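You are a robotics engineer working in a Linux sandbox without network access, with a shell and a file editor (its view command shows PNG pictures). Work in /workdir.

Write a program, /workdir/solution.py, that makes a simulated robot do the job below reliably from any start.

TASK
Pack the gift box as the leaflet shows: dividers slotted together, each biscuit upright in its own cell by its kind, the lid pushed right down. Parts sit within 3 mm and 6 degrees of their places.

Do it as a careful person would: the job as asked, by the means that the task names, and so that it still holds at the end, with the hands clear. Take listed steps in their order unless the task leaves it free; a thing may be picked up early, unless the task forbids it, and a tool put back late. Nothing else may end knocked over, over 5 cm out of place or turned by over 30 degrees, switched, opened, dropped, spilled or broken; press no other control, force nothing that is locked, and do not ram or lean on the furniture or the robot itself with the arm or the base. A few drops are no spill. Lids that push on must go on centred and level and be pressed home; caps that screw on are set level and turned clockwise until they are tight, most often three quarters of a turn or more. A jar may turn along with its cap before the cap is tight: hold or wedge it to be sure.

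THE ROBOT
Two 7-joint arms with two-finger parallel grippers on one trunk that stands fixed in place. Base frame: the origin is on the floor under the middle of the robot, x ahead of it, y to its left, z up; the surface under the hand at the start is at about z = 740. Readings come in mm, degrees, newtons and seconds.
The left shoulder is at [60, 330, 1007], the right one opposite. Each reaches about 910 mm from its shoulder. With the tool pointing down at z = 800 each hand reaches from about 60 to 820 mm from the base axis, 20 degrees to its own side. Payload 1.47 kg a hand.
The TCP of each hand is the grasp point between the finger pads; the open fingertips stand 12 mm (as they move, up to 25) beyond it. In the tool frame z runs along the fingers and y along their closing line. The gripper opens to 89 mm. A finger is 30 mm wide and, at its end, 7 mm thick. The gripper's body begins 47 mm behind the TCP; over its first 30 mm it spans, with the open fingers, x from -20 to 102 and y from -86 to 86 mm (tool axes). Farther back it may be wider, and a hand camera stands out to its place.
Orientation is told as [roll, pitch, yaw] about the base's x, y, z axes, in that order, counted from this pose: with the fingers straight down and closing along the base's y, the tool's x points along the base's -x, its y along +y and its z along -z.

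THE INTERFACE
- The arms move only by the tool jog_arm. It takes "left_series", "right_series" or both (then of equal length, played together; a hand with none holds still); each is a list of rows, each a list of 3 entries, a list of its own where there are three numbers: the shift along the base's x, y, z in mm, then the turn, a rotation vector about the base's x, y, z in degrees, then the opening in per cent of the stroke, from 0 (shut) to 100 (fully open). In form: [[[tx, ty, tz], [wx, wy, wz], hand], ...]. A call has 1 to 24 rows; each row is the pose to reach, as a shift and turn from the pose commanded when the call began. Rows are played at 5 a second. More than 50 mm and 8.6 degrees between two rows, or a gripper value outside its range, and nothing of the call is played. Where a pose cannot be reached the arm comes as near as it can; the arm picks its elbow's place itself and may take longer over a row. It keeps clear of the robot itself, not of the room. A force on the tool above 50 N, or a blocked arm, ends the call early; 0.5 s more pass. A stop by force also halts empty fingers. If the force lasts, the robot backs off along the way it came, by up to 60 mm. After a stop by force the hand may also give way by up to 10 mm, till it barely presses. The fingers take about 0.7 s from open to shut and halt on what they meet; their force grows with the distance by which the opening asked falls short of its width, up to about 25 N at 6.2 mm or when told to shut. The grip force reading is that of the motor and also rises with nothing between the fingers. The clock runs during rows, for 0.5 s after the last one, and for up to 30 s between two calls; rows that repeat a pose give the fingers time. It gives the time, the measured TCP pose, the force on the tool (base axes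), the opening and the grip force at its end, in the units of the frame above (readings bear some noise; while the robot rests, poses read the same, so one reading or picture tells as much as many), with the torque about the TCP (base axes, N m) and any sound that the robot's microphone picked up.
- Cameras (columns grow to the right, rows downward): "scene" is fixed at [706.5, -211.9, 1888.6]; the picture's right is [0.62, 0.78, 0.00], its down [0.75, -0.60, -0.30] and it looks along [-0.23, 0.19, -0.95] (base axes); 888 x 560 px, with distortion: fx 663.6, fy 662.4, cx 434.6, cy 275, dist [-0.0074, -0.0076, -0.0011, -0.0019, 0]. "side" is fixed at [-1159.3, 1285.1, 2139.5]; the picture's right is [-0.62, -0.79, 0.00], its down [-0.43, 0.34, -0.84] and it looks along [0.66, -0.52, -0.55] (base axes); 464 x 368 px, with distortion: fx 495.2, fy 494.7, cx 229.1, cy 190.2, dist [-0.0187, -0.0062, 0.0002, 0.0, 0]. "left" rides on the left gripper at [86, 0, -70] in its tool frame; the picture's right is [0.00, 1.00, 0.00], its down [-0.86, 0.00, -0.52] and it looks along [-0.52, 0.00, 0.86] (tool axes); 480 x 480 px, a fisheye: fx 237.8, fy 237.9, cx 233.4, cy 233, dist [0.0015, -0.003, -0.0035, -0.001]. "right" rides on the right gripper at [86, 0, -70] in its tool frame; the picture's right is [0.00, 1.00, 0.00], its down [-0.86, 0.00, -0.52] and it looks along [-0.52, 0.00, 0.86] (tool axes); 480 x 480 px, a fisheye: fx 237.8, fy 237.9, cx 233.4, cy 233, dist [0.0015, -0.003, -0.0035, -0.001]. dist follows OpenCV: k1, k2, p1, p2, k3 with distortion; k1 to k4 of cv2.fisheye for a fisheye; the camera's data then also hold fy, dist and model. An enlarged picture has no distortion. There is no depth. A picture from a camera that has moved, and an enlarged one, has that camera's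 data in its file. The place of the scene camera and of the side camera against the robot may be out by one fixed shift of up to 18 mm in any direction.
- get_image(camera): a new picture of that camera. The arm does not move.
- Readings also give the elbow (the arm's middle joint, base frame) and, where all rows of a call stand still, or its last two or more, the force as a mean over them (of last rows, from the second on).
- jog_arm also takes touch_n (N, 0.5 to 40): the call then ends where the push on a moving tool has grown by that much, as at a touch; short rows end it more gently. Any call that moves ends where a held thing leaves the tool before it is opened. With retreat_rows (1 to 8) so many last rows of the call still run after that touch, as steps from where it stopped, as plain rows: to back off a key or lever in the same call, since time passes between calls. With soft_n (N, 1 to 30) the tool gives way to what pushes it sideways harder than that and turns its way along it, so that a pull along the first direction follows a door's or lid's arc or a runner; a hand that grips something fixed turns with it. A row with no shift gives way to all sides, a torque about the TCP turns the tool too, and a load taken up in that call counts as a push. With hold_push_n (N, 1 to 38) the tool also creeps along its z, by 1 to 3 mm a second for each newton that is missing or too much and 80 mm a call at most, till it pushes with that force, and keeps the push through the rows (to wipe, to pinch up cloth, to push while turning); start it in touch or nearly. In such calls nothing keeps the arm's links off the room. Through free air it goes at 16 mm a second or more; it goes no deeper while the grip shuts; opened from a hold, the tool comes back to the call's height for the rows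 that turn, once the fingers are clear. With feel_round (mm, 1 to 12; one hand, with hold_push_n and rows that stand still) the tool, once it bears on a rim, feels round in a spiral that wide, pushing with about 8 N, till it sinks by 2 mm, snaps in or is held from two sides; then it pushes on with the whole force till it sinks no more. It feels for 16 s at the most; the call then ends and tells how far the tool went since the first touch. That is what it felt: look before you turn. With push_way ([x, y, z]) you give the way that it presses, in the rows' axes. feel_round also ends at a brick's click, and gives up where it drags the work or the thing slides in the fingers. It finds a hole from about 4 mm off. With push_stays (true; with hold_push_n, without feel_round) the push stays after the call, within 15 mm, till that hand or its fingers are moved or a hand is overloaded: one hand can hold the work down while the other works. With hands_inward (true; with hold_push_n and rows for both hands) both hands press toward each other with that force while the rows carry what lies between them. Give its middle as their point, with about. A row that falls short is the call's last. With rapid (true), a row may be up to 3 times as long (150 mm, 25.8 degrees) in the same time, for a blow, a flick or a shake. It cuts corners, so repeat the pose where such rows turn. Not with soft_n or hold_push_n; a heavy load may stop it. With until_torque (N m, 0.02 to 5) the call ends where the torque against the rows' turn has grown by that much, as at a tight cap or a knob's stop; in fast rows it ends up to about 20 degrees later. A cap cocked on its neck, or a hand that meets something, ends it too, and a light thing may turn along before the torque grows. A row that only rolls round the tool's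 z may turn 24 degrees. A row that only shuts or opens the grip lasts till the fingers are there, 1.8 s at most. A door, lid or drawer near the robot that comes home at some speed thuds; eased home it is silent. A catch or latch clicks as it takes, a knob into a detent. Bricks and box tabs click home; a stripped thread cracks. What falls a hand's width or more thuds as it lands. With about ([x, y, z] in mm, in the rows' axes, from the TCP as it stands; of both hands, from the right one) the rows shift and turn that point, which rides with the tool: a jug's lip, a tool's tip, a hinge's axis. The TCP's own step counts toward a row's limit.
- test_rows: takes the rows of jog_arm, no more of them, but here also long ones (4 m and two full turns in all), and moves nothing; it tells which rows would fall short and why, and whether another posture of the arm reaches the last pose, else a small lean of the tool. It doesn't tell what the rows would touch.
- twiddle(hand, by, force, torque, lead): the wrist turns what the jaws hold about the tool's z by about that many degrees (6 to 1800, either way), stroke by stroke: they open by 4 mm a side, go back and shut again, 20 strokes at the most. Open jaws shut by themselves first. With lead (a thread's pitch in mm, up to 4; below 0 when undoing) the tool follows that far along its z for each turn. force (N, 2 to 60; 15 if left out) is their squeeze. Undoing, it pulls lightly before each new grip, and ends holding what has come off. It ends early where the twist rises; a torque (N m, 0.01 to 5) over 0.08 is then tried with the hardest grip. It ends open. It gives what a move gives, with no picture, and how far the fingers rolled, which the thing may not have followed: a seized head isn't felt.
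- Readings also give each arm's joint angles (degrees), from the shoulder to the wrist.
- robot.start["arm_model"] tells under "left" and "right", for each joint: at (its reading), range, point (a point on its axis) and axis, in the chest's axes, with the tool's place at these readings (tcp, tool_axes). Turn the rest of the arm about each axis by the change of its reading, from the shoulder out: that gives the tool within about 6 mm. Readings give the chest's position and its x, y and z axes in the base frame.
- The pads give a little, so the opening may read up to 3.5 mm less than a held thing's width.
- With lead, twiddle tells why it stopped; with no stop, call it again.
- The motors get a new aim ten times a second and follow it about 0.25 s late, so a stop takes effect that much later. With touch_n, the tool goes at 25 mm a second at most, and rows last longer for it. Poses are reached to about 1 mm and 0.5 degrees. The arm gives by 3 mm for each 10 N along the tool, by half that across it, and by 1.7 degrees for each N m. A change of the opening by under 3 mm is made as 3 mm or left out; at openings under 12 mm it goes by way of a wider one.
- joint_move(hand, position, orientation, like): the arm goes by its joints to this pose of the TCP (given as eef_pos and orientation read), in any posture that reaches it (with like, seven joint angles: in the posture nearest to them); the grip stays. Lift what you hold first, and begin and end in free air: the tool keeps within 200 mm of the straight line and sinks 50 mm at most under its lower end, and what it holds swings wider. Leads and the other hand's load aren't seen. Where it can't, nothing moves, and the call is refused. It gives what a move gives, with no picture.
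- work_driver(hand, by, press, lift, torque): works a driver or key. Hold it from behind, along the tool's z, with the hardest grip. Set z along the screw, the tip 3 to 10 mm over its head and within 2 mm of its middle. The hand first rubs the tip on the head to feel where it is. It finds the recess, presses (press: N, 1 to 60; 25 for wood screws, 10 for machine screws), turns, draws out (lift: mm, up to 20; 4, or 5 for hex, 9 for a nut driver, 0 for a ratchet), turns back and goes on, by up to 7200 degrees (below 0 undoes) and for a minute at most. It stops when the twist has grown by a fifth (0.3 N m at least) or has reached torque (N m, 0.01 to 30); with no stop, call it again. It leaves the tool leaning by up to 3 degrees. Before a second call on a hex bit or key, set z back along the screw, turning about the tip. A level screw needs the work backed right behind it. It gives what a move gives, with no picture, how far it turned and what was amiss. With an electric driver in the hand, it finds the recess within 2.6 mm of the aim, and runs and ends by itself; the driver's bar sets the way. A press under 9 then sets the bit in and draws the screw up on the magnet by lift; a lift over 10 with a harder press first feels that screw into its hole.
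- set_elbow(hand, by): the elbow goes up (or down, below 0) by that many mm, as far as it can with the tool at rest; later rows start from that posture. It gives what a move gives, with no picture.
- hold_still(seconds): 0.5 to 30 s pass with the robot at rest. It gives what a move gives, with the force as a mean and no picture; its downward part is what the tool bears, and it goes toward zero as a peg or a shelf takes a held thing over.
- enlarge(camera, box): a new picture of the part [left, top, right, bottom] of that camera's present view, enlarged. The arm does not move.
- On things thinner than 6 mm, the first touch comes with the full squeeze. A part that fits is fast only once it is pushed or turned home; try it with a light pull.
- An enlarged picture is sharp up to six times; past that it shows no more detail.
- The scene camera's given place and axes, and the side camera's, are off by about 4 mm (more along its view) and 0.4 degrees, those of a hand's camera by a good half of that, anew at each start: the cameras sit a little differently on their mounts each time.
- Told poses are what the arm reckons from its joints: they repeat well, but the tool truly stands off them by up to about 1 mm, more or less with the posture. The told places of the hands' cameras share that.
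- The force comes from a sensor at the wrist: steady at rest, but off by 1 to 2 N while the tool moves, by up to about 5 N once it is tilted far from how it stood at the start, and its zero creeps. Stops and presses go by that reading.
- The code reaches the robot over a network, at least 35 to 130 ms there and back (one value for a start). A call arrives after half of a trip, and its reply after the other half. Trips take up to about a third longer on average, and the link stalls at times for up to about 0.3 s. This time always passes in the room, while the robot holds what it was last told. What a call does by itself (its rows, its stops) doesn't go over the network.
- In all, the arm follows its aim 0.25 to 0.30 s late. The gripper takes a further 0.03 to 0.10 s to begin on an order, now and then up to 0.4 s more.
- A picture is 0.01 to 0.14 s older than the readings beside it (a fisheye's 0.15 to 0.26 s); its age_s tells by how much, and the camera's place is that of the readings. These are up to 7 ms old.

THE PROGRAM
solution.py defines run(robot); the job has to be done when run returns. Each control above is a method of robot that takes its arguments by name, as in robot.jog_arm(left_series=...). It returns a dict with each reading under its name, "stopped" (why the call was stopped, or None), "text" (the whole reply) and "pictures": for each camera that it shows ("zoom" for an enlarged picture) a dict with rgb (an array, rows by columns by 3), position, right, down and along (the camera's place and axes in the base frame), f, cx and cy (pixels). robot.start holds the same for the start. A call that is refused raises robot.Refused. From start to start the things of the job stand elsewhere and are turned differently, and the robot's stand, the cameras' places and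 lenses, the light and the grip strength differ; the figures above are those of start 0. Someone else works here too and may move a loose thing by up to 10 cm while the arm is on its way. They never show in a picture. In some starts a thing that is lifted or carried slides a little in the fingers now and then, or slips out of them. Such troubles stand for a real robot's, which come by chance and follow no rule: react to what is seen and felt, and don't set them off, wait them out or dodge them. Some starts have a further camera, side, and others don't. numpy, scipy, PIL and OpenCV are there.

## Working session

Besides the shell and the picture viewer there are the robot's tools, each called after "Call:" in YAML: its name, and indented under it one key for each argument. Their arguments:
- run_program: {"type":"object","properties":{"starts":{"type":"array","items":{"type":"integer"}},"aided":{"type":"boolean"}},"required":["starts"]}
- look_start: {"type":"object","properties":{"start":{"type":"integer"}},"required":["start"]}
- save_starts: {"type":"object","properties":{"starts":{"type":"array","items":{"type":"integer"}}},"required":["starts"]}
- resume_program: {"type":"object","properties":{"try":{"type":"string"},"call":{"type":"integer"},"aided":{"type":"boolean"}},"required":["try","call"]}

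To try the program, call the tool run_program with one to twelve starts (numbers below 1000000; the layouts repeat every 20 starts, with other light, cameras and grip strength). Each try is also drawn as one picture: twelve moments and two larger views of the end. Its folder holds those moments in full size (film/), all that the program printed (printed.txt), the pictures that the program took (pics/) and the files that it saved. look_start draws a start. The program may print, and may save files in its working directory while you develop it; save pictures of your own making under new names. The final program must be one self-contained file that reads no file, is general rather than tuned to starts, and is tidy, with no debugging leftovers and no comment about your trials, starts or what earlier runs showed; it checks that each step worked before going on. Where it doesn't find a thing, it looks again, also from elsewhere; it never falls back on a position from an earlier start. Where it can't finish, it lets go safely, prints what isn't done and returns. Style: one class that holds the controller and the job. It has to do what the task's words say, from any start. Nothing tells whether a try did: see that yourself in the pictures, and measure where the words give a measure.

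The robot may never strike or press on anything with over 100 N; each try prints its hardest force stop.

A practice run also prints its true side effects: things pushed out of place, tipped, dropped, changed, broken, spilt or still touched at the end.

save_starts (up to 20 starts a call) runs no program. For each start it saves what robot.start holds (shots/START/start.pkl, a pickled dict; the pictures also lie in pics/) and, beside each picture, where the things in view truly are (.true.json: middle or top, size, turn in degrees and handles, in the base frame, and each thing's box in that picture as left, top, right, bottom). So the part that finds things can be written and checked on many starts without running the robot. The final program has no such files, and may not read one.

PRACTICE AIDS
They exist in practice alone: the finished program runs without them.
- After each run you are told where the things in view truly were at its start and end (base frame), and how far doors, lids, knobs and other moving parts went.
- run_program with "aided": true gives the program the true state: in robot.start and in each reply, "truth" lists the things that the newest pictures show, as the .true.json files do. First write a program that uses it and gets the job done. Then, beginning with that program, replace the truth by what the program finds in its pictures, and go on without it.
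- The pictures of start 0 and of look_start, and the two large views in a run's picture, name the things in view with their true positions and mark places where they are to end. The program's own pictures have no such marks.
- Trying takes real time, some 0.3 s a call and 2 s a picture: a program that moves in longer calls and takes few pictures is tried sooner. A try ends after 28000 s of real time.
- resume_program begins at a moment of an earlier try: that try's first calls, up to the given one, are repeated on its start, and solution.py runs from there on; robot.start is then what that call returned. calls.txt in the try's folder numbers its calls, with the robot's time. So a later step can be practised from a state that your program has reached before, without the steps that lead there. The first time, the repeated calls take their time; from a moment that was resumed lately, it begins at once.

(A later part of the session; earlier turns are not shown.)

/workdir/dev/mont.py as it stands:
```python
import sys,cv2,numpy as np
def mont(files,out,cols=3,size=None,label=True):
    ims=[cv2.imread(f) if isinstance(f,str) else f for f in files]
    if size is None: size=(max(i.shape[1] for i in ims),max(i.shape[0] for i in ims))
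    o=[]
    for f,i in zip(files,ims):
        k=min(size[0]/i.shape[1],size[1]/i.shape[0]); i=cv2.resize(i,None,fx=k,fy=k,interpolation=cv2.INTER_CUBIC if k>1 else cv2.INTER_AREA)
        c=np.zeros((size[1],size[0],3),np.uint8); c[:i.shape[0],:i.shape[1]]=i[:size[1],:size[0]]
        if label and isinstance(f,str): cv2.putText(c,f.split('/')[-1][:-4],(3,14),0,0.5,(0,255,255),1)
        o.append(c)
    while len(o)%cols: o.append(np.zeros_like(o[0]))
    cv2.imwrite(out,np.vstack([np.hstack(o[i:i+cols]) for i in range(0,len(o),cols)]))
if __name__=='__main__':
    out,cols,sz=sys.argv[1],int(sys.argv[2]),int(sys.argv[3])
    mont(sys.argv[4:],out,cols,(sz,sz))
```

View /workdir/runs/033_start312/film.png

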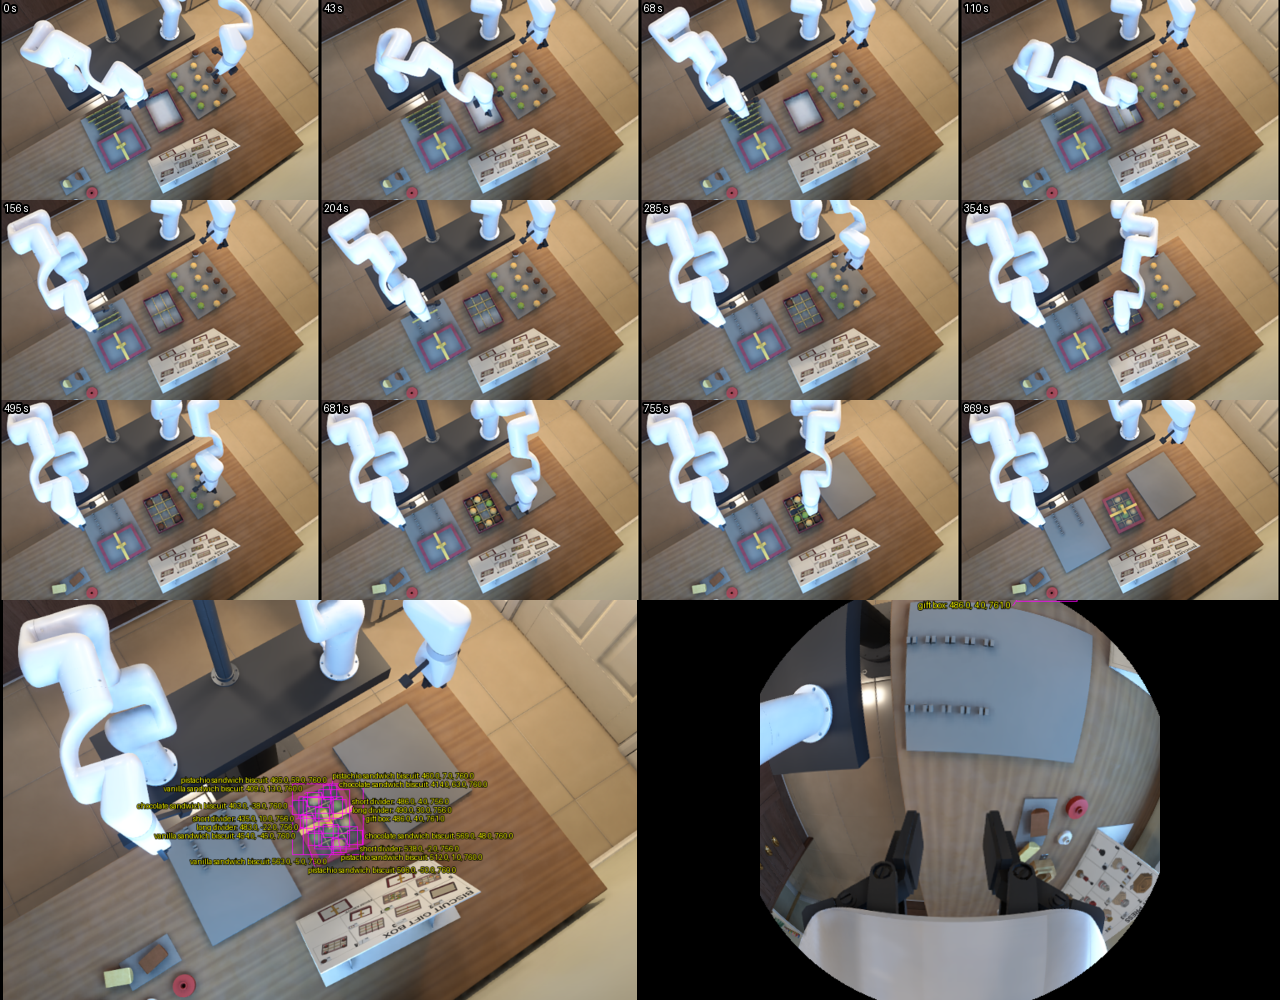

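```bash
cd /workdir; cat src/g_packer.py 2>/dev/null | head -420; ls src
```

```text
# ---------------------------------------------------------------- the job

CARRY = 842.0  # the TCP's height at which a held part clears all that lies about
HIGH = 1060.0  # the TCP's height for looking round, above the leaflet
SEATED = FLOOR + BISCUIT_HALF_HEIGHT  # the height of a packed biscuit's middle
MEETING = (400, 0, 980)  # where a part goes from one hand to the other
STATIONS = {'left': [(470, 240, 90), (620, 330, 60), (340, 380, 110), (500, 60, 90), (680, 160, 60)],
            'right': [(420, -270, -90), (540, -330, -90), (480, 20, -90), (330, -380, -110), (330, -120, -60)]}

# Grips: the tool's pose in the frame of the part that it holds.
DIVIDER_GRIP = pose((0, 0, 17), TOOL_DOWN)
EDGES_GRIP = twist(about_x=90) @ pose((0, 0, 16), TOOL_DOWN)
LID_GRIP = pose((0, 0, 51), TOOL_DOWN)
BISCUIT_GRIP = pose((0, 0, 21), TOOL_DOWN)
CUP_GRIP = twist(about_x=180) @ pose((0, 0, 21), TOOL_DOWN)
FLANK_GRIP = twist(about_y=-90) @ pose((0, 0, 17), TOOL_DOWN)


class Packer:
    """Drives the two arms through the job."""

    def __init__(self, robot):
        self.robot = robot
        self.now = robot.start
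        self.opening = {hand: STROKE for hand in SIDE}
        self.mount = {hand: np.eye(4) for hand in SIDE}
        self.source = None  # the tool's pose when it took up the present part
        self.box = None
        self.lid = None  # where the loose lid was last seen
        self.leaflet = np.zeros((0, 3))
        self.slots = []  # the dividers that are in, in the box's frame
        self.vacated = []  # the places from which biscuits were taken
        self.misses = []  # the places where a part could not be measured or taken
        self.empty = [(kind, cell) for kind, cells in CELLS.items() for cell in cells]
        self.to_do = ['dividers', 'biscuits', 'lid']

    def pack(self):
        try:
            self.get_ready()
            for step in (self.pack_dividers, self.pack_biscuits, self.pack_lid):
                step()
                self.to_do.pop(0)
        except Exception as trouble:
            print(f'Not done: {", ".join(self.to_do)} ({trouble}).')
        for hand in SIDE:
            with suppress(self.robot.Refused):
                self.put_back(hand)
                self.park(hand)

    # ------------------------------------------------------------ moving

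    def tool(self, hand):
        turn = Rotation.from_euler('xyz', self.now[hand + '_orientation'], degrees=True)
        return pose(self.now[hand + '_eef_pos'], turn.as_matrix() @ TOOL_DOWN)

    def width(self, hand):
        return self.now[hand + '_grip_width']

    def holds(self, hand, force=2):
        return self.width(hand) > self.opening[hand] + 1.2 and self.now[hand + '_gripper_force'] > force

    def play(self, hand, poses, **options):
        """Runs the tool through these poses; False if it was stopped or fell short.

        A biscuit that comes loose may still hang between the fingers, so they close on it again."""
        start, loaded = self.tool(hand), self.holds(hand)
        for first in range(0, len(poses), 24):
            batch = poses[first:first + 24]
            rows = [[(goal[:3, 3] - start[:3, 3]).tolist(), turn_between(start, goal).tolist(),
                     100 * self.opening[hand] / STROKE] for goal in batch]
            self.now = self.robot.jog_arm(**{hand + '_series': rows}, **options)
            start = batch[-1]
            if loaded and not self.holds(hand):
                self.pinch(hand, self.opening[hand] - 3)
                return False
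            if self.now['stopped'] or not near(self.tool(hand), start, 6, 3):
                return False
        return True

    def way(self, hand, goal, step=45):
        return sweep(hand, self.tool(hand), goal, self.now[hand + '_joint angles'][6], step)

    def move(self, hand, goal, step=45, **options):
        return self.play(hand, self.way(hand, goal, step) + [goal], **options)

    def feel(self, hand, goal, force=4):
        """Moves slowly; False if it touched something on the way."""
        return self.move(hand, goal, 4, touch_n=force)

    def close_in(self, hand, goal):
        """Goes to a grip along the tool's axis, feeling the last of the way and all of it below the box's rim."""
        slow = np.clip(RIM + 4 + fingertip(self.opening[hand]) - goal[2, 3], 22, 45)
        return self.move(hand, goal @ twist(z=-slow)) and self.feel(hand, goal)

    def light_push(self, hand):
        """What the force sensor will read when the hand, now in free air, bears lightly on something."""
        return max(3.3 + self.now[hand + '_force'][2], 1)

    def grip(self, hand, opening):
        self.opening[hand] = min(opening, STROKE)
        self.play(hand, [self.tool(hand)])

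    def pinch(self, hand, first=44):
        """Closes on a biscuit by small steps from this opening on, till it is held with 5 to 17 N."""
        for opening in np.arange(first, 25, -3):
            self.grip(hand, opening)
            if self.holds(hand, 5):
                return True
        return False

    def clamp(self, hand, least, most):
        """Shuts the fingers on a firm thing; if its width isn't between these, they open again."""
        opening = self.opening[hand]
        self.grip(hand, 0)
        if self.holds(hand) and least < self.width(hand) < most:
            return True
        self.grip(hand, opening)
        return False

    def rise(self, hand, height=CARRY):
        below = height - self.tool(hand)[2, 3]
        return below < 3 or self.move(hand, raised(self.tool(hand), below), 25)

    def travel(self, hand, goal):
        """Goes to a pose over the things on the table and round the leaflet. False if it can't, or its load fell."""
        if self.gap(goal) < -10:
            return False
        loaded, other = self.holds(hand), self.tool(OTHER[hand])
        if other[1, 3] * SIDE[hand] > -330 or other[2, 3] < 980:
            self.park(OTHER[hand])
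        for _ in range(3):
            arrived = (self.rise(hand, min(CARRY, goal[2, 3]))
                       and all(self.move(hand, stop) for stop in self.stops(hand, goal)))
            if loaded and not self.holds(hand):
                return False
            if arrived:
                return True
            self.rise(hand, 930)
            self.lift_elbow(hand, self.tool(hand))
        return False

    def gap(self, tool):
        return clearance(tool, 60, self.leaflet)

    def stops(self, hand, goal):
        """The poses to go by so that the hand keeps off the leaflet, with a divider or the lid by a wider margin."""
        margin = 90 if self.holds(hand) and self.opening[hand] == 0 else 25
        gaps = [self.gap(stop) for stop in [self.tool(hand)] + self.way(hand, goal, 25)]
        if min(gaps) >= min(margin, gaps[0] - 1, gaps[-1] - 1):
            return [goal]
        return self.way_out(self.tool(hand)) + self.way_out(goal)[::-1] + [goal]

    def way_out(self, tool):
        """The stops on a way from this pose, first aside if need be, to the free room before the leaflet."""
        def room(aside):
            shifts = np.vstack([np.linspace(Y * aside / 4, Y * aside, 4), np.linspace(Y * aside, Y * aside + back, 15)])
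            return sum(min(self.gap(level(*shift) @ tool), 25) for shift in shifts) - abs(aside) / 4

        back = X * min(self.leaflet[:, 0].min() - 110 - tool[0, 3], 0)
        aside = Y * max((0, 30, -30, 60, -60), key=room) if back.any() else 0 * Y
        return [level(*shift) @ tool for shift in (aside, aside + back) if shift.any()]

    def park(self, hand):
        self.rise(hand)
        for stop in self.stops(hand, downward(360, 400 * SIDE[hand], 1020, 90 * SIDE[hand])):
            self.move(hand, stop)

    def lift_elbow(self, hand, goal):
        """Goes to a pose by the joints, into the posture with the elbow up. False if it can't."""
        like = [-SIDE[hand] * azimuth(hand, goal[:3, 3]), -10, 0, 125, 0, 70, wrist_angle(hand, goal)]
        turn = Rotation.from_matrix(goal[:3, :3] @ TOOL_DOWN).as_euler('xyz', degrees=True)
        try:
            self.now = self.robot.joint_move(hand=hand, position=goal[:3, 3].tolist(), orientation=turn.tolist(),
                                             like=[float(angle) for angle in like])
        except self.robot.Refused:
            return False
        return True

    def effort(self, hand, tool):
        """What it costs the arm to take a pose: near its limits a lot, else the turn of its wrist."""
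        wrist = wrist_angle(hand, tool)
        return (10 * max(abs(wrist) - 155, 0) + abs(wrist - self.now[hand + '_joint angles'][6]) / 60
                + overreach(hand, raised(tool, max(CARRY - tool[2, 3], 0))) + cramp(hand, tool) / 3)

    def awkwardness(self, hand, tool, opening, obstacles=()):
        """What speaks against a pose: the arm's effort, and how near the hand comes to things."""
        return (self.effort(hand, tool) - min(clearance(tool, opening, np.vstack([self.leaflet, *obstacles])), 14)
                - min(self.gap(tool), 40) / 5)

    def easiest(self, hand, poses, opening, obstacles=()):
        return min(poses, key=lambda tool: self.awkwardness(hand, tool, opening, obstacles))

    def either_way(self, hand, frame, grip):
        """A part's frame, or that turned by half a turn, whichever the hand can better hold it in."""
        return self.easiest(hand, [frame @ level(0, 0, 0, turn) @ grip for turn in (0, 180)], 30) @ inverse(grip)

    def lift(self, hand, part, height=CARRY):
        """Lifts a gripped part; returns its frame in the tool's, or None if it stayed behind or fell."""
        self.source = self.tool(hand)
        held = inverse(self.source) @ part
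        held[1, 3] = 0
        return held if self.rise(hand, height) and self.holds(hand) else None

    def put_back(self, hand, goal=None):
        """Sets down what the hand holds at this pose or else where it came from, or as near there as it gets."""
        if self.holds(hand):
            self.travel(hand, raised(self.source if goal is None else goal, 50))
        if self.holds(hand):
            self.feel(hand, raised(self.tool(hand), TABLE - self.tool(hand)[2, 3]))
            self.grip(hand, self.width(hand) + 12)
            self.rise(hand)

    def meet(self, giver, held, grips, opening):
        """Holds a part out, and brings the other hand before it for one of these grips; returns that grip."""
        taker, side = OTHER[giver], SIDE[giver]
        lean = angle_between(UP, (held @ grips[0])[:3, 2]) / 2
        wanted = twist(about_x=side * lean)[:3, :3] @ -UP
        offers = [level(*MEETING) @ twist(about_x=-side * lean) @ downward(0, 0, 0, yaw) @ level(*-held[:3, 3])
                  for yaw in (0, 90, 180, 270)]

        def cost(choice):
            offer, grip = choice
            take = offer @ held @ grip
            return (10 * angle_between(take[:3, 2], wanted) + abs(wrist_angle(giver, offer)) + abs(wrist_angle(taker, take))
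                    + 3 * abs(grip[0, 3]) - 40 * min(clearance(take, opening, hand_points(offer, self.width(giver))), 15))

        offer, grip = min(product(offers, grips), key=cost)
        self.opening[taker] = opening
        stops = [downward(*offer[:3, 3], tool_yaw(tool)) for tool in (self.tool(giver), offer)]
        if not (all(self.travel(giver, stop) for stop in stops) and self.move(giver, offer)):
            return None
        before = offer @ held @ grip @ twist(z=-45)
        ready = self.move(taker, before @ twist(z=-90)) and self.move(taker, before)
        return grip if ready and self.holds(giver) else None

    def pass_over(self, giver, part, gripped):
        """Ends a meeting: the giver lets go if the other hand has the part. Returns its frame in that tool's."""
        taker = OTHER[giver]
        held = inverse(self.tool(taker)) @ part
        held[1, 3] = 0
        leaver = giver if gripped else taker
        self.grip(leaver, self.width(leaver) + 16)
        self.move(leaver, self.tool(leaver) @ twist(z=-120), 25)
        self.park(leaver)
        return held if self.holds(taker) else None

    # ------------------------------------------------------------ looking

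    def look(self, hand):
        picture = self.robot.get_image(camera=hand)['pictures'][hand]
        return make_view(picture, self.tool(hand), self.width(hand), self.mount[hand])

    def look_from(self, hand, goal):
        """A view from this pose, or from as near it as the arm's reach and the leaflet allow."""
        for _ in range(40):
            outward = unit((goal[:3, 3] - SHOULDER[hand]) * (1, 1, 0)) * 10
            if cramp(hand, goal):
                goal = level(*outward) @ goal
            elif overreach(hand, goal) or self.gap(goal) < 20:
                goal = level(*-outward) @ goal
        self.travel(hand, goal)
        return self.look(hand)

    def look_down(self, hand, x, y, yaw):
        """A view from high above a place. The elbow wanders as the arm works; here it is put up again."""
        goal = downward(x, y, HIGH, yaw) @ twist(-CAMERA_OFFSET)
        view = self.look_from(hand, goal)
        if abs(self.now[hand + '_joint angles'][2]) > 20:
            self.lift_elbow(hand, view.tool)
        return view

    def find(self, name, first, seek):
        """Looks over the table till seek gives a part; the longer it takes, the more doubtful a one will do.

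        Returns the hand to take it with, and the part."""
        found = []
        stations = [(hand, station) for hand in (first, OTHER[first]) for station in STATIONS[hand]]
        for count, (hand, station) in enumerate(stations):
            for part in seek(self.look_down(hand, *station)):
                part.doubt += self.missed(part.place)
                found.append(part)
            if any(part.doubt < 0.4 + 0.4 * count for part in found):
                break
        if not found:
            raise RuntimeError(f'{name} is not to be seen')
        best = min(found, key=lambda part: part.doubt)
        return first if best.place[1] * SIDE[first] > -120 else OTHER[first], best

    def missed(self, place):
        return sum(apart(place, miss) < 18 for miss in self.misses)

    def lies_free(self, view, place):
        """Whether a place is on the table, and neither in the box nor on the leaflet."""
        return place[0] > 170 and not within(self.box, BOX, place) and not covers(self.leaflet, view.eye, place)

    def look_over(self, hand, place, height):
        """A view from nearly straight above a place in the box."""
        poses = [downward(*place[:2], height, heading(self.box) + turn) @ twist(-55) for turn in (0, 90, 180, 270)]
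        return self.look_from(hand, self.easiest(hand, poses, 50))

    def get_ready(self):
        for hand in ('right', 'left'):
            for x, y, z, yaw in ((400, 350, 1020, 90), (450, 330, 1060, 60), (400, 400, 1060, 130)):
                if self.lift_elbow(hand, downward(x, y * SIDE[hand], z, yaw * SIDE[hand])):
                    break
        views = [self.look_down('left', 500, 230, 90), self.look_down('right', 500, 40, -90)]
        self.find_box('right', views[-1])
        leaflet = seek_leaflet(views, self.box)
        if leaflet is None:
            leaflet = seek_leaflet([self.look_down(hand, 600, 60 * side, 90 * side) for hand, side in SIDE.items()], self.box)
        if leaflet is not None:
            self.leaflet = leaflet
        for hand in ('left', 'right'):
            self.calibrate(hand)

    def find_box(self, hand, view=None, load=None):
        """Finds the box in this view or else from other places; load is the frame of a lid in the hand."""
        places = [(480, 40), (480, 170 * SIDE[hand]), (480, -130 * SIDE[hand]), (350, 40), (600, 40)]
        for view in chain([view] if view else [], (self.look_down(hand, *place, 90 * SIDE[hand]) for place in places)):
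            if load is not None:
                hide_lid(view, view.tool @ load)
            box = seek_frame(view, lid=False)
            if box is not None:
                turn = heading(box) if self.box is None else heading(self.box) + wrap(heading(box) - heading(self.box), 180)
                self.box = level(box[0, 3], box[1, 3], TABLE, turn)
                return
        raise RuntimeError('the box is not to be seen')

    def see_box(self, hand, view):
        """Measures the box anew. False if it has been moved, and had to be found again."""
        box = fit_shape([view], BOX_SHAPE, self.box, (10, 10, 0, 0, 0, 5))
        if box is None:
            self.find_box(hand, view)
            return False
        stayed = apart(box[:3, 3], self.box[:3, 3]) < 5
        self.box = view.box = box
        return stayed

    def view_box(self, hand, spot=(0, 0), height=930):
        """A view from above a spot of the box, with the box measured in it."""
        for _ in range(4):
            view = self.look_over(hand, apply(self.box, (*spot, 0)), height)
            if self.see_box(hand, view):
                return view
        raise RuntimeError('the box cannot be measured')

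    def calibrate(self, hand):
        """Measures how the camera sits on the hand, by spinning it over the box at two heights."""
        for _ in range(4):
            x, y = self.box[:2, 3]
            views = [self.look_from(hand, downward(x, y, height, azimuth(hand, (x, y)) + 180 + SIDE[hand] * wrist))
                     for wrist, height in ((-135, 960), (-45, 865), (45, 960), (135, 865))]
            mount, box, share = fit_mount(views, self.box)
            if share > 0.6:
                self.mount[hand], self.box = mount, box
                return
            self.find_box(hand)
        raise RuntimeError(f'the {hand} camera cannot be measured')

    # ------------------------------------------------------------ dividers

    def pack_dividers(self):
        for length, x, y, turn in DIVIDERS:
            slot = level(x, y, FLOOR - TABLE + DIVIDER_HEIGHT / 2, turn)
            for attempt in range(14):
                stray = self.stray_divider('right', length) if attempt else None
                hand, strip = ('right', stray) if stray else self.find_divider(length)
                hand, held = self.fetch_divider(hand, length, strip)
                if held is not None and self.insert_divider(hand, length, held, slot):
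                    break
                self.misses.append(strip.place)
                for arm in SIDE:
                    self.put_back(arm)
            else:
                raise RuntimeError('a divider does not go in')
            self.slots.append(slot)
            self.misses.clear()
        self.straighten_dividers('right')

    def find_divider(self, length):
        """A loose divider of this length; standing ones come first, which leaves room round a fallen one."""
        def seek(view):
            lid = seek_frame(view, True, TRAY)
            self.lid = self.lid if lid is None else lid
            for strip in seek_dividers(view, length):
                ribbon = self.lid is not None and lies_along(strip.frame, self.lid @ level(0, 0, 0, 90), 14)
                strip.doubt = 1.5 * ramp(strip.score, 0.9, 0.55) + 0.5 * strip.breadth ** 2 + 2 * ribbon
                if self.lies_free(view, strip.place):
                    yield strip

        return self.find('a divider', 'right', seek)

    def stray_divider(self, hand, length):
        """A divider that has fallen into the box or onto it, or None."""
        self.opening[hand] = 20
        for strip in seek_dividers(self.view_box(hand), length, RIM - 10):
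            over = within(self.box, BOX, apply(strip.frame, np.outer((-0.5, 0, 0.5), X * length))).any()
            packed = strip.breadth < 0.7 and any(lies_along(strip.frame, self.box @ slot, 14) for slot in self.slots)
            if over and not packed and strip.score > 0.7 and self.missed(strip.place) < 4:
                return strip
        return None

    def fetch_divider(self, hand, length, strip):
        """Takes a divider by its top edge. Returns the hand that has it, and its frame in that tool's or None."""
        self.opening[hand] = 20
        rough = self.either_way(hand, strip.frame, DIVIDER_GRIP)
        views = [self.look_from(hand, rough @ DIVIDER_GRIP @ twist(-60, aside, -85)) for aside in (75, -75, 0)]
        frame = size_up_divider(views, length, rough)
        if frame is None:
            return hand, None
        if angle_between(frame[:3, 2], UP) < 25:
            return hand, self.take_divider(hand, views, frame, self.missed(strip.place))
        held = self.scoop_divider(hand, views, length, frame, self.missed(strip.place))
        if held is not None and held[2, 2] < -0.5:
            hand, held = OTHER[hand], self.turn_divider(hand, length, held, EDGES_GRIP, DIVIDER_HEIGHT)
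        if held is not None:
            hand, held = OTHER[hand], self.turn_divider(hand, length, held, DIVIDER_GRIP, DIVIDER_THICKNESS)
        return hand, held
a_geometry.py
b_pictures.py
c_shapes.py
d_biscuits.py
e_dividers.py
g_packer.py
```

```bash
cd /workdir && sed -n 420,900p src/g_packer.py
```

```text
        return hand, held

    def reach_divider(self, hand, views, grips, width, skip):
        """Goes to the best of these grips that the fingers get down to; skip passes over so many. False if to none."""
        opening, walls = self.opening[hand], [rim_points(self.box, BOX, (10, 25, BOX[2]))]
        costs = [4 * rank + self.awkwardness(hand, grip, opening, walls) + 250 * crowding(views, grip, width, opening)
                 for rank, grip in enumerate(grips)]
        for index in np.roll(np.argsort(costs), -skip):
            if not self.travel(hand, grips[index] @ twist(z=-45)):
                continue
            push = self.light_push(hand)
            if self.close_in(hand, grips[index]):
                return True
            if width > 8 and near(self.tool(hand), grips[index], 7, 3):
                return self.play(hand, [self.tool(hand)] * 3, hold_push_n=push)
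            if width <= 8 and near(self.tool(hand), grips[index], 10.5, 3):
                return self.move(hand, self.tool(hand) @ twist(z=-0.7))
        return False

    def take_divider(self, hand, views, frame, misses):
        """Takes a standing divider by its faces, if possible in the middle; after misses with a narrower opening."""
        self.opening[hand] = max(13 - 3 * misses, 7)
        grips = [self.either_way(hand, frame @ level(x, 0, 0), DIVIDER_GRIP) @ DIVIDER_GRIP for x in (0, 52, -52)]
        if not (self.reach_divider(hand, views, grips, DIVIDER_THICKNESS, misses // 2) and self.clamp(hand, 1, 3.7)):
            return None
        return self.lift(hand, pose(frame[:3, 3], self.tool(hand)[:3, :3] @ TOOL_DOWN))

    def scoop_divider(self, hand, views, length, frame, skip):
        """Takes a fallen divider by its edges, off its middle. One that leans may stand up between the fingers."""
        across = unit(np.cross(UP, frame[:3, 0]))
        bed = pose(frame[:3, 3], np.column_stack([frame[:3, 0], across, np.cross(frame[:3, 0], across)]))
        _, wide, low = np.abs(bed[:3, :3].T @ frame[:3, :3]) @ (0, DIVIDER_THICKNESS, DIVIDER_HEIGHT)
        self.opening[hand] = wide + 8
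        grip = downward(0, 0, fingertip(wide + 8) - low / 2 - 3, 0)
        spots = [side * x for x in (length / 2 - 22, 32, length / 2 - 6) for side in (1, -1)] + [0]
        grips = [self.either_way(hand, bed @ level(x, 0, 0), grip) @ grip for x in spots]
        if not (self.reach_divider(hand, views, grips, wide, skip) and self.clamp(hand, 1, 27)):
            return None
        if self.width(hand) < 3.7 and abs(frame[2, 2]) > 0.2:
            frame = bed @ twist(0, 0, (DIVIDER_HEIGHT - low) / 2, 0 if frame[2, 2] > 0 else 180)
        elif self.width(hand) < 15:
            self.grip(hand, self.width(hand) + 8)
            return None
        return self.lift(hand, frame)

    def turn_divider(self, giver, length, held, grip, width):
        """The other hand takes over a divider with this grip, of this width; returns its frame in that tool's, or None."""
        taker = OTHER[giver]
        grips = [level(x, 0, 0) @ grip @ twist(about_z=turn) for x in (0, 52, -52) for turn in (0, 180)]
        grip = self.meet(giver, held, grips, width + 17)
        part, gripped = self.tool(giver) @ held, False
        if grip is not None:
            views = []
            for aside in (55, -55, 0):
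                self.move(taker, part @ grip @ twist(-40, aside, -85))
                views.append(self.look(taker))
            seen = settle_divider(views, length, fit_divider(views, length, part)[0])
            if seen is not None and near(seen, part, 20, 40):
                part = seen
                gripped = (self.move(taker, part @ grip @ twist(z=-45)) and self.close_in(taker, part @ grip)
                           and self.clamp(taker, 0.6 * width, width + 1.5))
        return self.pass_over(giver, part, gripped)

    def insert_divider(self, hand, length, held, slot):
        """Puts a held divider into its slot in the box and makes sure that it is there. False if it isn't."""
        for _ in range(4):
            goal = self.either_way(hand, self.box @ slot, inverse(held))
            turned = inverse(self.box) @ goal
            if not self.travel(hand, raised(goal, BOX[2] + 16) @ inverse(held)):
                break
            view = self.look(hand)
            if not self.see_box(hand, view):
                continue
            frame = fit_shape([view], plate(length), view.tool @ held, (3, 0.5, 0, 0, 0, 0.3))
            if frame is not None:
                held = inverse(view.tool) @ frame
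            if self.holds(hand) and self.lower_divider(hand, length, held, self.box @ turned):
                self.grip(hand, 16)
                return self.check_divider(hand, length, turned)
            if not self.holds(hand):
                break
        return False

    def lower_divider(self, hand, length, held, goal):
        """Dips one end under the rim first, sets it near the wall and then brings the rest down level."""
        rim, dip, foot = RIM - FLOOR, np.degrees(12 / length), level(0, 0, -DIVIDER_HEIGHT / 2)
        stages = [(-2, rim + 14, dip), (-2, rim + 10, dip), (-2, rim + 6, dip), (-2, rim + 2.5, dip), (0.5, rim + 2, dip),
                  (0.5, rim - 1, dip * 2 / 3), (0.5, rim - 4, dip / 3), (0.5, rim - 7, 0)]
        stages += [(0, height, 0) for height in np.arange(rim - 11, -7, -3.5)]
        self.play(hand, [goal @ foot @ twist(x, 0, z, 0, pitch) @ inverse(held @ foot) for x, z, pitch in stages], touch_n=5)
        if not self.holds(hand) or (self.tool(hand) @ held @ foot)[2, 3] > FLOOR + 9:
            return False
        self.feel(hand, raised(self.tool(hand), -3), 5)
        return True

    def check_divider(self, hand, length, slot):
        """Makes sure by oblique views that a divider is down in its slot, and presses it down if it isn't."""
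        over = raised(self.box @ slot @ DIVIDER_GRIP, 65)
        for aside in (80, -80, 60, -60):
            view = self.look_from(hand, over @ twist(-30, aside))
            self.see_box(hand, view)
            goal = self.box @ slot
            frame = fit_shape([view], plate(length), goal, (0, 2, 0, 0, 0, 1), (5, 3))
            ends = np.outer((-0.5, 0.5), X * length)
            if frame is not None and np.abs(apply(inverse(goal) @ frame, ends)[:, 1]).max() < 2.5:
                return True
            if aside == -80:
                self.grip(hand, 0)
                for x in (0, length / 2 - 25, 25 - length / 2):
                    top = goal @ downward(x, 0, DIVIDER_HEIGHT / 2 + fingertip(0), 0)
                    if self.travel(hand, raised(top, 45)):
                        self.feel(hand, raised(top, -4), 8)
        return False

    def straighten_dividers(self, hand):
        """Measures how the short dividers lean in their slots, and sets each that does upright between the fingers."""
        self.opening[hand] = 16
        for limit in (2.5, 3, 3.5, 4, 4.5, 5):
            views = [self.view_box(hand, (x, 0), 850) for x in (125, -125)]
            align(views[0], self.box)
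            frames = [fit_shape(views, plate(SHORT), self.box @ slot, (0, 2, 0, 10, 0, 1), (4, 3, 2)) for slot in self.slots[2:]]
            leaning = [inverse(self.box) @ level(*frame[:3, 3], heading(frame)) for frame in frames
                       if frame is not None and angle_between(frame[:3, 2], UP) > limit]
            if not leaning:
                return
            for slot in leaning:
                grip = inverse(self.box) @ self.either_way(hand, self.box @ slot, DIVIDER_GRIP) @ DIVIDER_GRIP
                if self.see_box(hand, self.look_from(hand, raised(self.box @ grip, 58))) and self.close_in(hand, self.box @ grip):
                    self.clamp(hand, 1, 3.7)
                    self.grip(hand, 16)
        print('Not done: a divider may lean in its slots.')

    # ------------------------------------------------------------ biscuits

    def pack_biscuits(self):
        before = self.view_box('left')
        for _ in range(30):
            kind, cell = self.empty[0]
            hand, rough = self.find_biscuit(kind)
            hand, held = self.fetch_biscuit(hand, kind, rough)
            if held is None:
                self.misses.append(rough.place)
            else:
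                self.place_biscuit(hand, cell, held)
            for arm in SIDE:
                self.put_back(arm)
            view = self.view_box('left')
            filled = [(kind, cell) for sort, cell in self.empty
                      if sort == kind and seated_biscuit([view], kind, self.middle(cell)) is not None]
            if filled:
                self.empty.remove(filled[0])
                self.misses.clear()
                before = view
            else:
                self.clear_box('left', before)
            if not self.empty:
                return self.centre_biscuits('left')
        raise RuntimeError(f'{len(self.empty)} cells are still empty')

    def middle(self, cell):
        return apply(self.box, (*cell, SEATED - TABLE))

    def find_biscuit(self, kind):
        """A loose biscuit of this kind or else one that hides its kind."""
        def seek(view):
            patches = [(sort, place) for sort, place in seek_biscuits(view) if self.lies_free(view, place)]
            for sort, place in sorted(patches, key=lambda patch: (patch[0] is None, apart(patch[1], view.eye))):
                biscuit = size_up_biscuit([view], sort, place) if sort in (kind, None) else None
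                if biscuit is not None:
                    ray = biscuit.place - view.eye
                    biscuit.place = view.eye + ray * (TRAY + 14 - view.eye[2]) / ray[2]
                    ribbon = self.lid is not None and within(self.lid, LID, biscuit.place, 10)
                    biscuit.doubt = 0.6 * (sort is None) + ramp(biscuit.score, 0.55, 0.25) + 6 * ribbon
                    biscuit.others = [other for _, other in patches if apart(other, place) > 30]
                    yield biscuit
                    if biscuit.doubt < 0.3:
                        return

        return self.find(f'a {kind} biscuit', 'left', seek)

    def fetch_biscuit(self, hand, kind, rough):
        """Takes a biscuit by its top. Returns the hand that has it, and its frame in that tool's or None.

        One that stands tilted or in a tight spot is only moved to a better place."""
        biscuit = self.measure_biscuit(hand, rough)
        if biscuit is None:
            return hand, None
        grip, obstacles = biscuit.grip, self.obstacles(biscuit)
        tight = clearance(grip, 50, obstacles) < 0 or cramp(hand, grip) > 20 or abs(wrist_angle(hand, grip)) > 165
        tilted = 0.7 < biscuit.axis[2] < 0.99
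        if not self.vacated and (tight or tilted) and not self.missed(rough.place):
            return hand, None
        if self.vacated and (tight or self.missed(rough.place) % 4 == 3):
            self.shift_biscuit(hand, biscuit)
            return hand, None
        held = self.take_biscuit(hand, biscuit, grip, 58 if clearance(grip, 58, obstacles) > 1 else 50)
        if held is not None and self.vacated and tilted:
            self.set_aside(hand, biscuit)
            return hand, None
        if held is None or biscuit.axis[2] > 0.7:
            return hand, held
        return OTHER[hand], self.turn_biscuit(hand, held, kind)

    def set_aside(self, hand, biscuit):
        """Sets a held biscuit down where another was taken and there is room, turned so that it is easy to take."""
        place = max(self.vacated, key=lambda place: min([apart(place, other) for other in biscuit.others] + [70])
                    + min(place[2], TRAY + 15) - 70 * within(self.box, BOX, place, 60)) + 25 * UP
        yaws = np.array([tool_yaw(self.source), tool_yaw(biscuit.grip)])
        turn = min(range(0, 360, 30), key=lambda turn: sum(self.effort(hand, downward(*place, yaw)) for yaw in yaws + turn))
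        self.put_back(hand, downward(*place, yaws[0] + turn))

    def obstacles(self, biscuit):
        """Points on what stands round a biscuit: the box's walls, the table and other biscuits."""
        table = [(*biscuit.place[:2] + way * radius, TABLE - 2) for way in AROUND[::2] for radius in (25, 50, 75)]
        packed = [self.middle(cell) for kind in CELLS for cell in CELLS[kind] if (kind, cell) not in self.empty]
        return np.vstack([rim_points(self.box, BOX - wall, (15, 30, BOX[2])) for wall in (0, WALL)] + [table]
                         + [other + SKIN for other in biscuit.others + packed if apart(other, biscuit.place) < 130])

    def best_grip(self, hand, biscuit):
        """The tool's pose for taking a biscuit; where the arm's reach or the leaflet asks for it, the tool leans."""
        frame = standing_on(biscuit.place, biscuit.axis)
        if -0.9 < biscuit.axis[2] <= 0.7:
            flank = min((frame @ level(0, 0, 0, yaw) for yaw in range(0, 360, 2)), key=lambda frame: frame[2, 0])
            return flank @ twist(about_y=min(90 - angle_between(biscuit.axis, UP), 0)) @ FLANK_GRIP
        grip, obstacles, choices = BISCUIT_GRIP if biscuit.axis[2] > 0 else CUP_GRIP, [self.obstacles(biscuit)], []
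        for lean in (0, 15, 30, 45):
            grips = [frame @ level(0, 0, 0, yaw) @ twist(about_y=way) @ grip
                     for yaw in range(0, 360, 10) for way in {lean, -lean}]
            best = self.easiest(hand, grips, 58, obstacles)
            if not overreach(hand, raised(best, 70)) and not cramp(hand, best @ twist(z=-45)) and self.gap(best) > 8:
                return best
            choices.append(best)
        return self.easiest(hand, choices, 58, obstacles)

    def measure_biscuit(self, hand, rough):
        """Looks at a biscuit from three sides, by the box's walls from straight above; returns its pose, or None."""
        self.opening[hand] = 58
        over = raised(self.best_grip(hand, SimpleNamespace(place=rough.place, axis=UP, others=rough.others)), 50)
        if within(self.box, BOX, rough.place, 45):
            over = raised(downward(*rough.place, tool_yaw(over)), 80) @ twist(-CAMERA_OFFSET)
        views = [self.look_from(hand, over @ twist(*aside)) for aside in ((0, 90, -10), (0, -90, -10), (0, 0, 0))]
        biscuit = size_up_biscuit(views, rough.kind, rough.place)
        if biscuit is not None:
            biscuit.others = rough.others
            biscuit.grip = self.best_grip(hand, biscuit)
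        return biscuit

    def take_biscuit(self, hand, biscuit, grip, opening):
        """Takes a biscuit with this grip; returns its frame in the tool's, or None."""
        self.opening[hand] = opening
        there = self.travel(hand, grip @ twist(z=-45)) and (self.close_in(hand, grip) or near(self.tool(hand), grip, 5, 3))
        if not (there and self.pinch(hand)):
            self.grip(hand, opening)
            return None
        across = self.tool(hand)[:3, 1]
        axis = unit(biscuit.axis - across * (across @ biscuit.axis))
        held = self.lift(hand, pose(biscuit.place, np.column_stack([np.cross(across, axis), across, axis])))
        if held is not None and biscuit.axis[2] > 0.99 and not within(self.box, BOX, biscuit.place, 20):
            self.vacated.append(biscuit.place)
        return held

    def shift_biscuit(self, hand, biscuit):
        """Takes a biscuit out of a tight spot, any way that the fingers fit, and sets it down where there is room."""
        tips = max(biscuit.place[2] - 5, FLOOR + DIVIDER_HEIGHT + 1.5 if within(self.box, BOX, biscuit.place) else 0)
        skin, obstacles = apply(standing_on(biscuit.place, biscuit.axis), SKIN), self.obstacles(biscuit)

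        def cost(tool):
            inside = 24 - np.abs(apply(inverse(tool), skin[skin[:, 2] > tips - 4])[:, 1]).max(initial=0)
            return (self.effort(hand, tool) / 10 + apart(tool[:3, 3], biscuit.place) / 4 + 2 * abs(tool[:3, 1] @ biscuit.axis)
                    - min(clearance(tool, 48, obstacles), 2.5) - min(inside, 2) / 2)

        grips = [downward(*biscuit.place[:2], tips + fingertip(48), heading(self.box) + yaw) @ twist(x, y)
                 for yaw in range(0, 360, 30) for x in (0, -6, 6) for y in (0, -2, 2, -4, 4, -6, 6)]
        self.take_biscuit(hand, biscuit, min(grips, key=cost), 48)
        if self.holds(hand):
            self.set_aside(hand, biscuit)

    def clear_box(self, hand, before):
        """Takes out a biscuit that has fallen into the box since an earlier view of it."""
        for _ in range(6):
            view = self.look_from(hand, self.box @ inverse(before.box) @ before.tool)
            if self.see_box(hand, view):
                place = seek_change(before, view)
                biscuit = place is not None and self.measure_biscuit(hand, SimpleNamespace(kind=None, place=place, others=[]))
                if not biscuit:
                    return
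                self.shift_biscuit(hand, biscuit)
        raise RuntimeError('a biscuit has fallen into the box and does not come out')

    def turn_biscuit(self, giver, held, kind):
        """The other hand takes over a biscuit by its top, if it is of this kind; returns its frame in that tool's."""
        taker = OTHER[giver]
        grip = self.meet(giver, held, [level(0, 0, 0, yaw) @ BISCUIT_GRIP for yaw in (90, 270)], 58)
        part, gripped = self.tool(giver) @ held, False
        if grip is not None:
            part, view = part @ grip @ inverse(BISCUIT_GRIP), self.look(taker)
            fits = [fit_biscuit([view], sort, part[:3, 3], part[:3, 2], np.diag([2, 2, 0]) @ part[:3, :3].T, 0)
                    for sort in CELLS]
            seen = max(fits, key=lambda biscuit: biscuit.score)
            if seen.score > 0.3 and seen.kind == kind:
                part[:3, 3] = seen.place
                gripped = self.close_in(taker, part @ BISCUIT_GRIP) and self.pinch(taker)
        return self.pass_over(giver, part, gripped)

    def place_biscuit(self, hand, cell, held):
        """Lowers a biscuit into a cell, as far as the fingers can go, and lets it go."""
        at_end, at_side = abs(cell[0]) > 60, abs(cell[1]) > 30
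        turns = (0, 90, 180, 270) if at_end == at_side else (0, 180) if at_end else (90, 270)
        tips = apply(inverse(held), [(x, 0, fingertip(self.width(hand))) for x in (15, -15)])[:, 2].min()
        height = (RIM if at_end and at_side else FLOOR + DIVIDER_HEIGHT) + 1.5 - tips
        for _ in range(3):
            goals = [self.box @ level(*cell, height - TABLE, turn) @ inverse(held) for turn in turns]
            goal = self.easiest(hand, goals, 42, [rim_points(self.box, BOX - WALL, [BOX[2]])])
            turned = inverse(self.box) @ goal
            if not self.travel(hand, raised(goal, SEATED + 55 - height)):
                return
            view = self.look(hand)
            cv2.fillConvexPoly(view.free, cv2.convexHull(np.int32(project(view, apply(view.tool @ held, SKIN * 1.15)))), 0)
            if self.see_box(hand, view):
                goal = self.box @ turned
                if self.holds(hand) and self.move(hand, raised(goal, SEATED + 46 - height)) and self.feel(hand, goal):
                    self.grip(hand, 47)
                self.rise(hand)
                return

    def centre_biscuits(self, hand):
        """Measures the biscuits row by row, and draws each that is off to the middle of its cell."""
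        self.opening[hand] = 0
        for x in (-78, -26, 26, 78):
            row = [(kind, cell) for kind in CELLS for cell in CELLS[kind] if cell[0] == x]
            for limit in (1.3, 1.5, 1.7, 1.9, 2.1):
                views = [self.view_box(hand, (x, y), 870) for y in (35, -35)]
                align(views[0], self.box)
                places = [(seated_biscuit(views, kind, self.middle(cell)), self.middle(cell)) for kind, cell in row]
                off = [(place, middle) for place, middle in places if place is None or apart(place, middle) > limit]
                for place, middle in off:
                    self.drag_biscuit(hand, middle if place is None else place, middle)
                if not off:
                    break
            else:
                print('Not done: a biscuit may be off the middle of its cell.')

    def drag_biscuit(self, hand, place, goal):
        """Rests the shut fingertips lightly on a biscuit's top and slides it to the goal."""
        top = downward(*place[:2], SEATED + BISCUIT_HALF_HEIGHT + fingertip(0), tool_yaw(self.tool(hand)))
        if self.travel(hand, raised(top, 25)) and self.feel(hand, raised(top, 2.5), 3):
            push = self.light_push(hand)
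            self.play(hand, [self.tool(hand)] * 4, hold_push_n=push)
            start = self.tool(hand)
            self.play(hand, [level(*(goal - place) * share) @ start for share in (0.25, 0.5, 0.75, 1, 1)], hold_push_n=push)
        self.move(hand, raised(self.tool(hand), 25), 6)

    # ------------------------------------------------------------ lid

    def pack_lid(self):
        self.opening['right'] = 40
        self.view_box('right')
        for _ in range(7):
            hand, lid = self.find('the lid', 'right', self.seek_lid)
            held = self.take_lid(hand, lid.frame)
            if held is not None and self.put_lid_on(hand, held):
                return
            self.put_back(hand)
        raise RuntimeError('the lid does not go on')

    @staticmethod
    def seek_lid(view):
        for base in (TRAY, RIM - 15, RIM):
            frame = seek_frame(view, True, base)
            if frame is not None:
                return [SimpleNamespace(frame=frame, place=frame[:3, 3], doubt=0)]
        return []

    def take_lid(self, hand, rough):
        """Takes the lid by its bow; returns its frame in the tool's, or None."""
        self.opening[hand] = 40
        lid = self.measure_lid(hand, self.either_way(hand, rough, LID_GRIP))
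        if lid is None or not (self.close_in(hand, lid @ LID_GRIP) and self.clamp(hand, 12, 24)):
            return None
        return self.lift(hand, lid, max(CARRY + 15, self.tool(hand)[2, 3] + 35))

    def measure_lid(self, hand, lid):
        views = [self.look_from(hand, lid @ LID_GRIP @ twist(x, 0, z)) for x, z in ((-60, -110), (0, -45))]
        return fit_shape(views, LID_SHAPE, lid, (10, 10, 5, 2, 2, 5))

    def put_lid_on(self, hand, held):
        """Sets the lid on the box and presses it home. False if it fell, or doesn't sit afterwards."""
        for _ in range(4):
            goal = self.either_way(hand, self.box @ level(0, 0, BOX[2] + 2.5 - LID[2]), inverse(held))
            if not self.travel(hand, raised(goal, 45) @ inverse(held)):
                return False
            view = self.look(hand)
            lid = fit_shape([view], LID_SHAPE, view.tool @ held, (3, 1, 3, 0.3, 2, 1))
            if lid is not None:
                held = inverse(view.tool) @ lid
            self.move(hand, raised(goal, 28) @ inverse(held), 20)
            touched = not self.feel(hand, raised(goal, -9) @ inverse(held), 5)
            if not self.holds(hand):
                return False
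            if touched and (self.tool(hand) @ held)[2, 3] < goal[2, 3] + 6:
                self.feel(hand, raised(self.tool(hand), -8), 12)
                self.grip(hand, 40)
                lid = self.measure_lid(hand, goal)
                return lid is not None and near(lid, goal, 5, 2) and lid[2, 3] < goal[2, 3] + 2.5
            self.find_box(hand, load=held)
        return False


def run(robot):
    Packer(robot).pack()
```

```bash
cd /workdir && ls runs/033_start312 runs/033_start312/film; cat dev/span.py; cat dev/fd.py; python3 - <<'E'
from PIL import Image
import glob
fs=sorted(glob.glob('runs/033_start312/film/*'))
print(fs)
ims=[Image.open(f) for f in fs]
print([i.size for i in ims])
E
```

```text
runs/033_start312:
calls.txt
film
film.png
pics
printed.txt
solution.py

runs/033_start312/film:
00_0s.png
01_43s.png
02_68s.png
03_110s.png
04_156s.png
05_204s.png
06_285s.png
07_354s.png
08_495s.png
09_681s.png
10_755s.png
11_869s.png
# the hand pictures of a run between two times, with the camera's place
import sys,glob,cv2,json,numpy as np
sys.path.insert(0,'/workdir/dev')
from mont import mont
r='/workdir/runs/'+sys.argv[1]; a,b=map(float,sys.argv[2:4])
ts=[float(l.split()[1]) for l in open(r+'/calls.txt') if 'get_image' in l]
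fs=[f for f in sorted(glob.glob(r+'/pics/*.png'),key=lambda f:int(f.split('/')[-1].split('_')[0])) if not f.split('/')[-1].startswith('000')]
print(len(ts),len(fs)); ims=[]
for t,f in zip(ts,fs):
    if a<=t<=b:
        j=json.load(open(f[:-4]+'.json')); p=np.round(j['position']).astype(int)
        im=cv2.resize(cv2.imread(f)[:400],(384,320),interpolation=cv2.INTER_AREA); cv2.putText(im,'%s %.0fs %s'%(f.split('/')[-1][:-4],t,p),(3,15),0,0.5,(0,255,255),2); ims.append(im)
mont(ims[:int(sys.argv[4]) if len(sys.argv)>4 else 20],'/workdir/v/m.png',5,None)
# first and last film frame of each try, laid over each other: what moved shows red and cyan
import sys,glob,cv2,numpy as np
sys.path.insert(0,'/workdir/dev')
from mont import mont
ims=[]
for r in sorted(sum([glob.glob('/workdir/runs/%s_*'%a) for a in sys.argv[1:]],[])):
    fs=sorted(glob.glob(r+'/film/*.png')); a,b=(cv2.imread(f,0) for f in (fs[0],fs[-1]))
    im=cv2.resize(np.dstack([b,b,a]),(480,300),interpolation=cv2.INTER_AREA); cv2.putText(im,r.split('start')[1],(3,15),0,0.55,(0,255,255),2); ims.append(im)
mont(ims,'/workdir/v/m.png',4,None)
['runs/033_start312/film/00_0s.png', 'runs/033_start312/film/01_43s.png', 'runs/033_start312/film/02_68s.png', 'runs/033_start312/film/03_110s.png', 'runs/033_start312/film/04_156s.png', 'runs/033_start312/film/05_204s.png', 'runs/033_start312/film/06_285s.png', 'runs/033_start312/film/07_354s.png', 'runs/033_start312/film/08_495s.png', 'runs/033_start312/film/09_681s.png', 'runs/033_start312/film/10_755s.png', 'runs/033_start312/film/11_869s.png']
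[(640, 400), (640, 400), (640, 400), (640, 400), (640, 400), (640, 400), (640, 400), (640, 400), (640, 400), (640, 400), (640, 400), (640, 400)]
```

```bash
cd /workdir && python3 - <<'E'
import glob,cv2,sys
sys.path.insert(0,'dev')
from mont import mont
fs=sorted(glob.glob('runs/033_start312/film/*'))
ims=[]
for f in fs:
    im=cv2.imread(f)[310:400,70:230]
    im=cv2.resize(im,None,fx=2.5,fy=2.5,interpolation=cv2.INTER_CUBIC)
    cv2.putText(im,f.split('/')[-1],(3,15),0,0.5,(0,255,255),2)
    ims.append(im)
mont(ims,'/workdir/v/m.png',4,None)
E
awk '$2>340 && $2<500' runs/033_start312/calls.txt | cut -c1-170 | head -120
```

```text
225 341.0 s jog_arm
226 342.0 s jog_arm
227 344.2 s jog_arm
228 345.2 s jog_arm
229 346.1 s jog_arm
230 347.1 s jog_arm
231 348.5 s jog_arm
232 350.9 s jog_arm
233 351.0 s get_image
234 352.1 s jog_arm
235 354.1 s jog_arm
236 355.1 s jog_arm
237 356.3 s jog_arm
238 358.1 s jog_arm
239 358.1 s get_image
240 360.6 s jog_arm
241 360.7 s get_image
242 365.2 s jog_arm
243 365.3 s get_image
244 369.0 s jog_arm
245 369.1 s get_image
246 372.9 s jog_arm
247 373.0 s get_image
248 376.6 s jog_arm
249 376.7 s get_image
250 380.7 s jog_arm
251 382.0 s jog_arm
252 382.0 s get_image
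253 386.6 s jog_arm
254 386.7 s get_image
255 388.6 s jog_arm
256 388.7 s get_image
257 390.2 s jog_arm
258 390.3 s get_image
259 395.8 s jog_arm
260 398.3 s jog_arm
261 401.1 s jog_arm
262 401.2 s get_image
263 402.4 s jog_arm
264 402.5 s get_image
265 405.0 s jog_arm
266 405.1 s get_image
267 409.3 s jog_arm
268 409.4 s get_image
269 411.7 s jog_arm
270 411.8 s get_image
271 413.2 s jog_arm
272 413.3 s get_image
273 421.8 s jog_arm
274 422.9 s jog_arm
275 425.1 s jog_arm
276 426.1 s jog_arm
277 427.5 s jog_arm
278 428.5 s jog_arm
279 430.7 s jog_arm
280 433.4 s jog_arm
281 437.1 s jog_arm
282 438.1 s jog_arm
283 439.5 s jog_arm
284 442.2 s jog_arm
285 442.3 s get_image
286 445.5 s jog_arm
287 445.6 s get_image
288 447.9 s jog_arm
289 448.0 s get_image
290 450.8 s joint_move
291 454.7 s jog_arm
292 455.0 s get_image
293 456.9 s jog_arm
294 456.9 s get_image
295 458.4 s jog_arm
296 458.5 s get_image
297 464.1 s jog_arm
298 465.2 s jog_arm
299 467.2 s jog_arm
300 468.2 s jog_arm
301 469.6 s jog_arm
302 470.6 s jog_arm
303 472.0 s jog_arm
304 474.5 s jog_arm
305 474.6 s get_image
306 475.7 s jog_arm
307 477.5 s jog_arm
308 478.6 s jog_arm
309 479.8 s jog_arm
310 481.4 s jog_arm
311 481.4 s get_image
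312 484.0 s jog_arm
313 484.1 s get_image
314 488.1 s jog_arm
315 488.2 s get_image
316 490.1 s jog_arm
317 490.2 s get_image
318 491.7 s jog_arm
319 491.8 s get_image
320 493.7 s jog_arm
321 494.7 s jog_arm
322 496.7 s jog_arm
323 497.7 s jog_arm
324 499.1 s jog_arm
```

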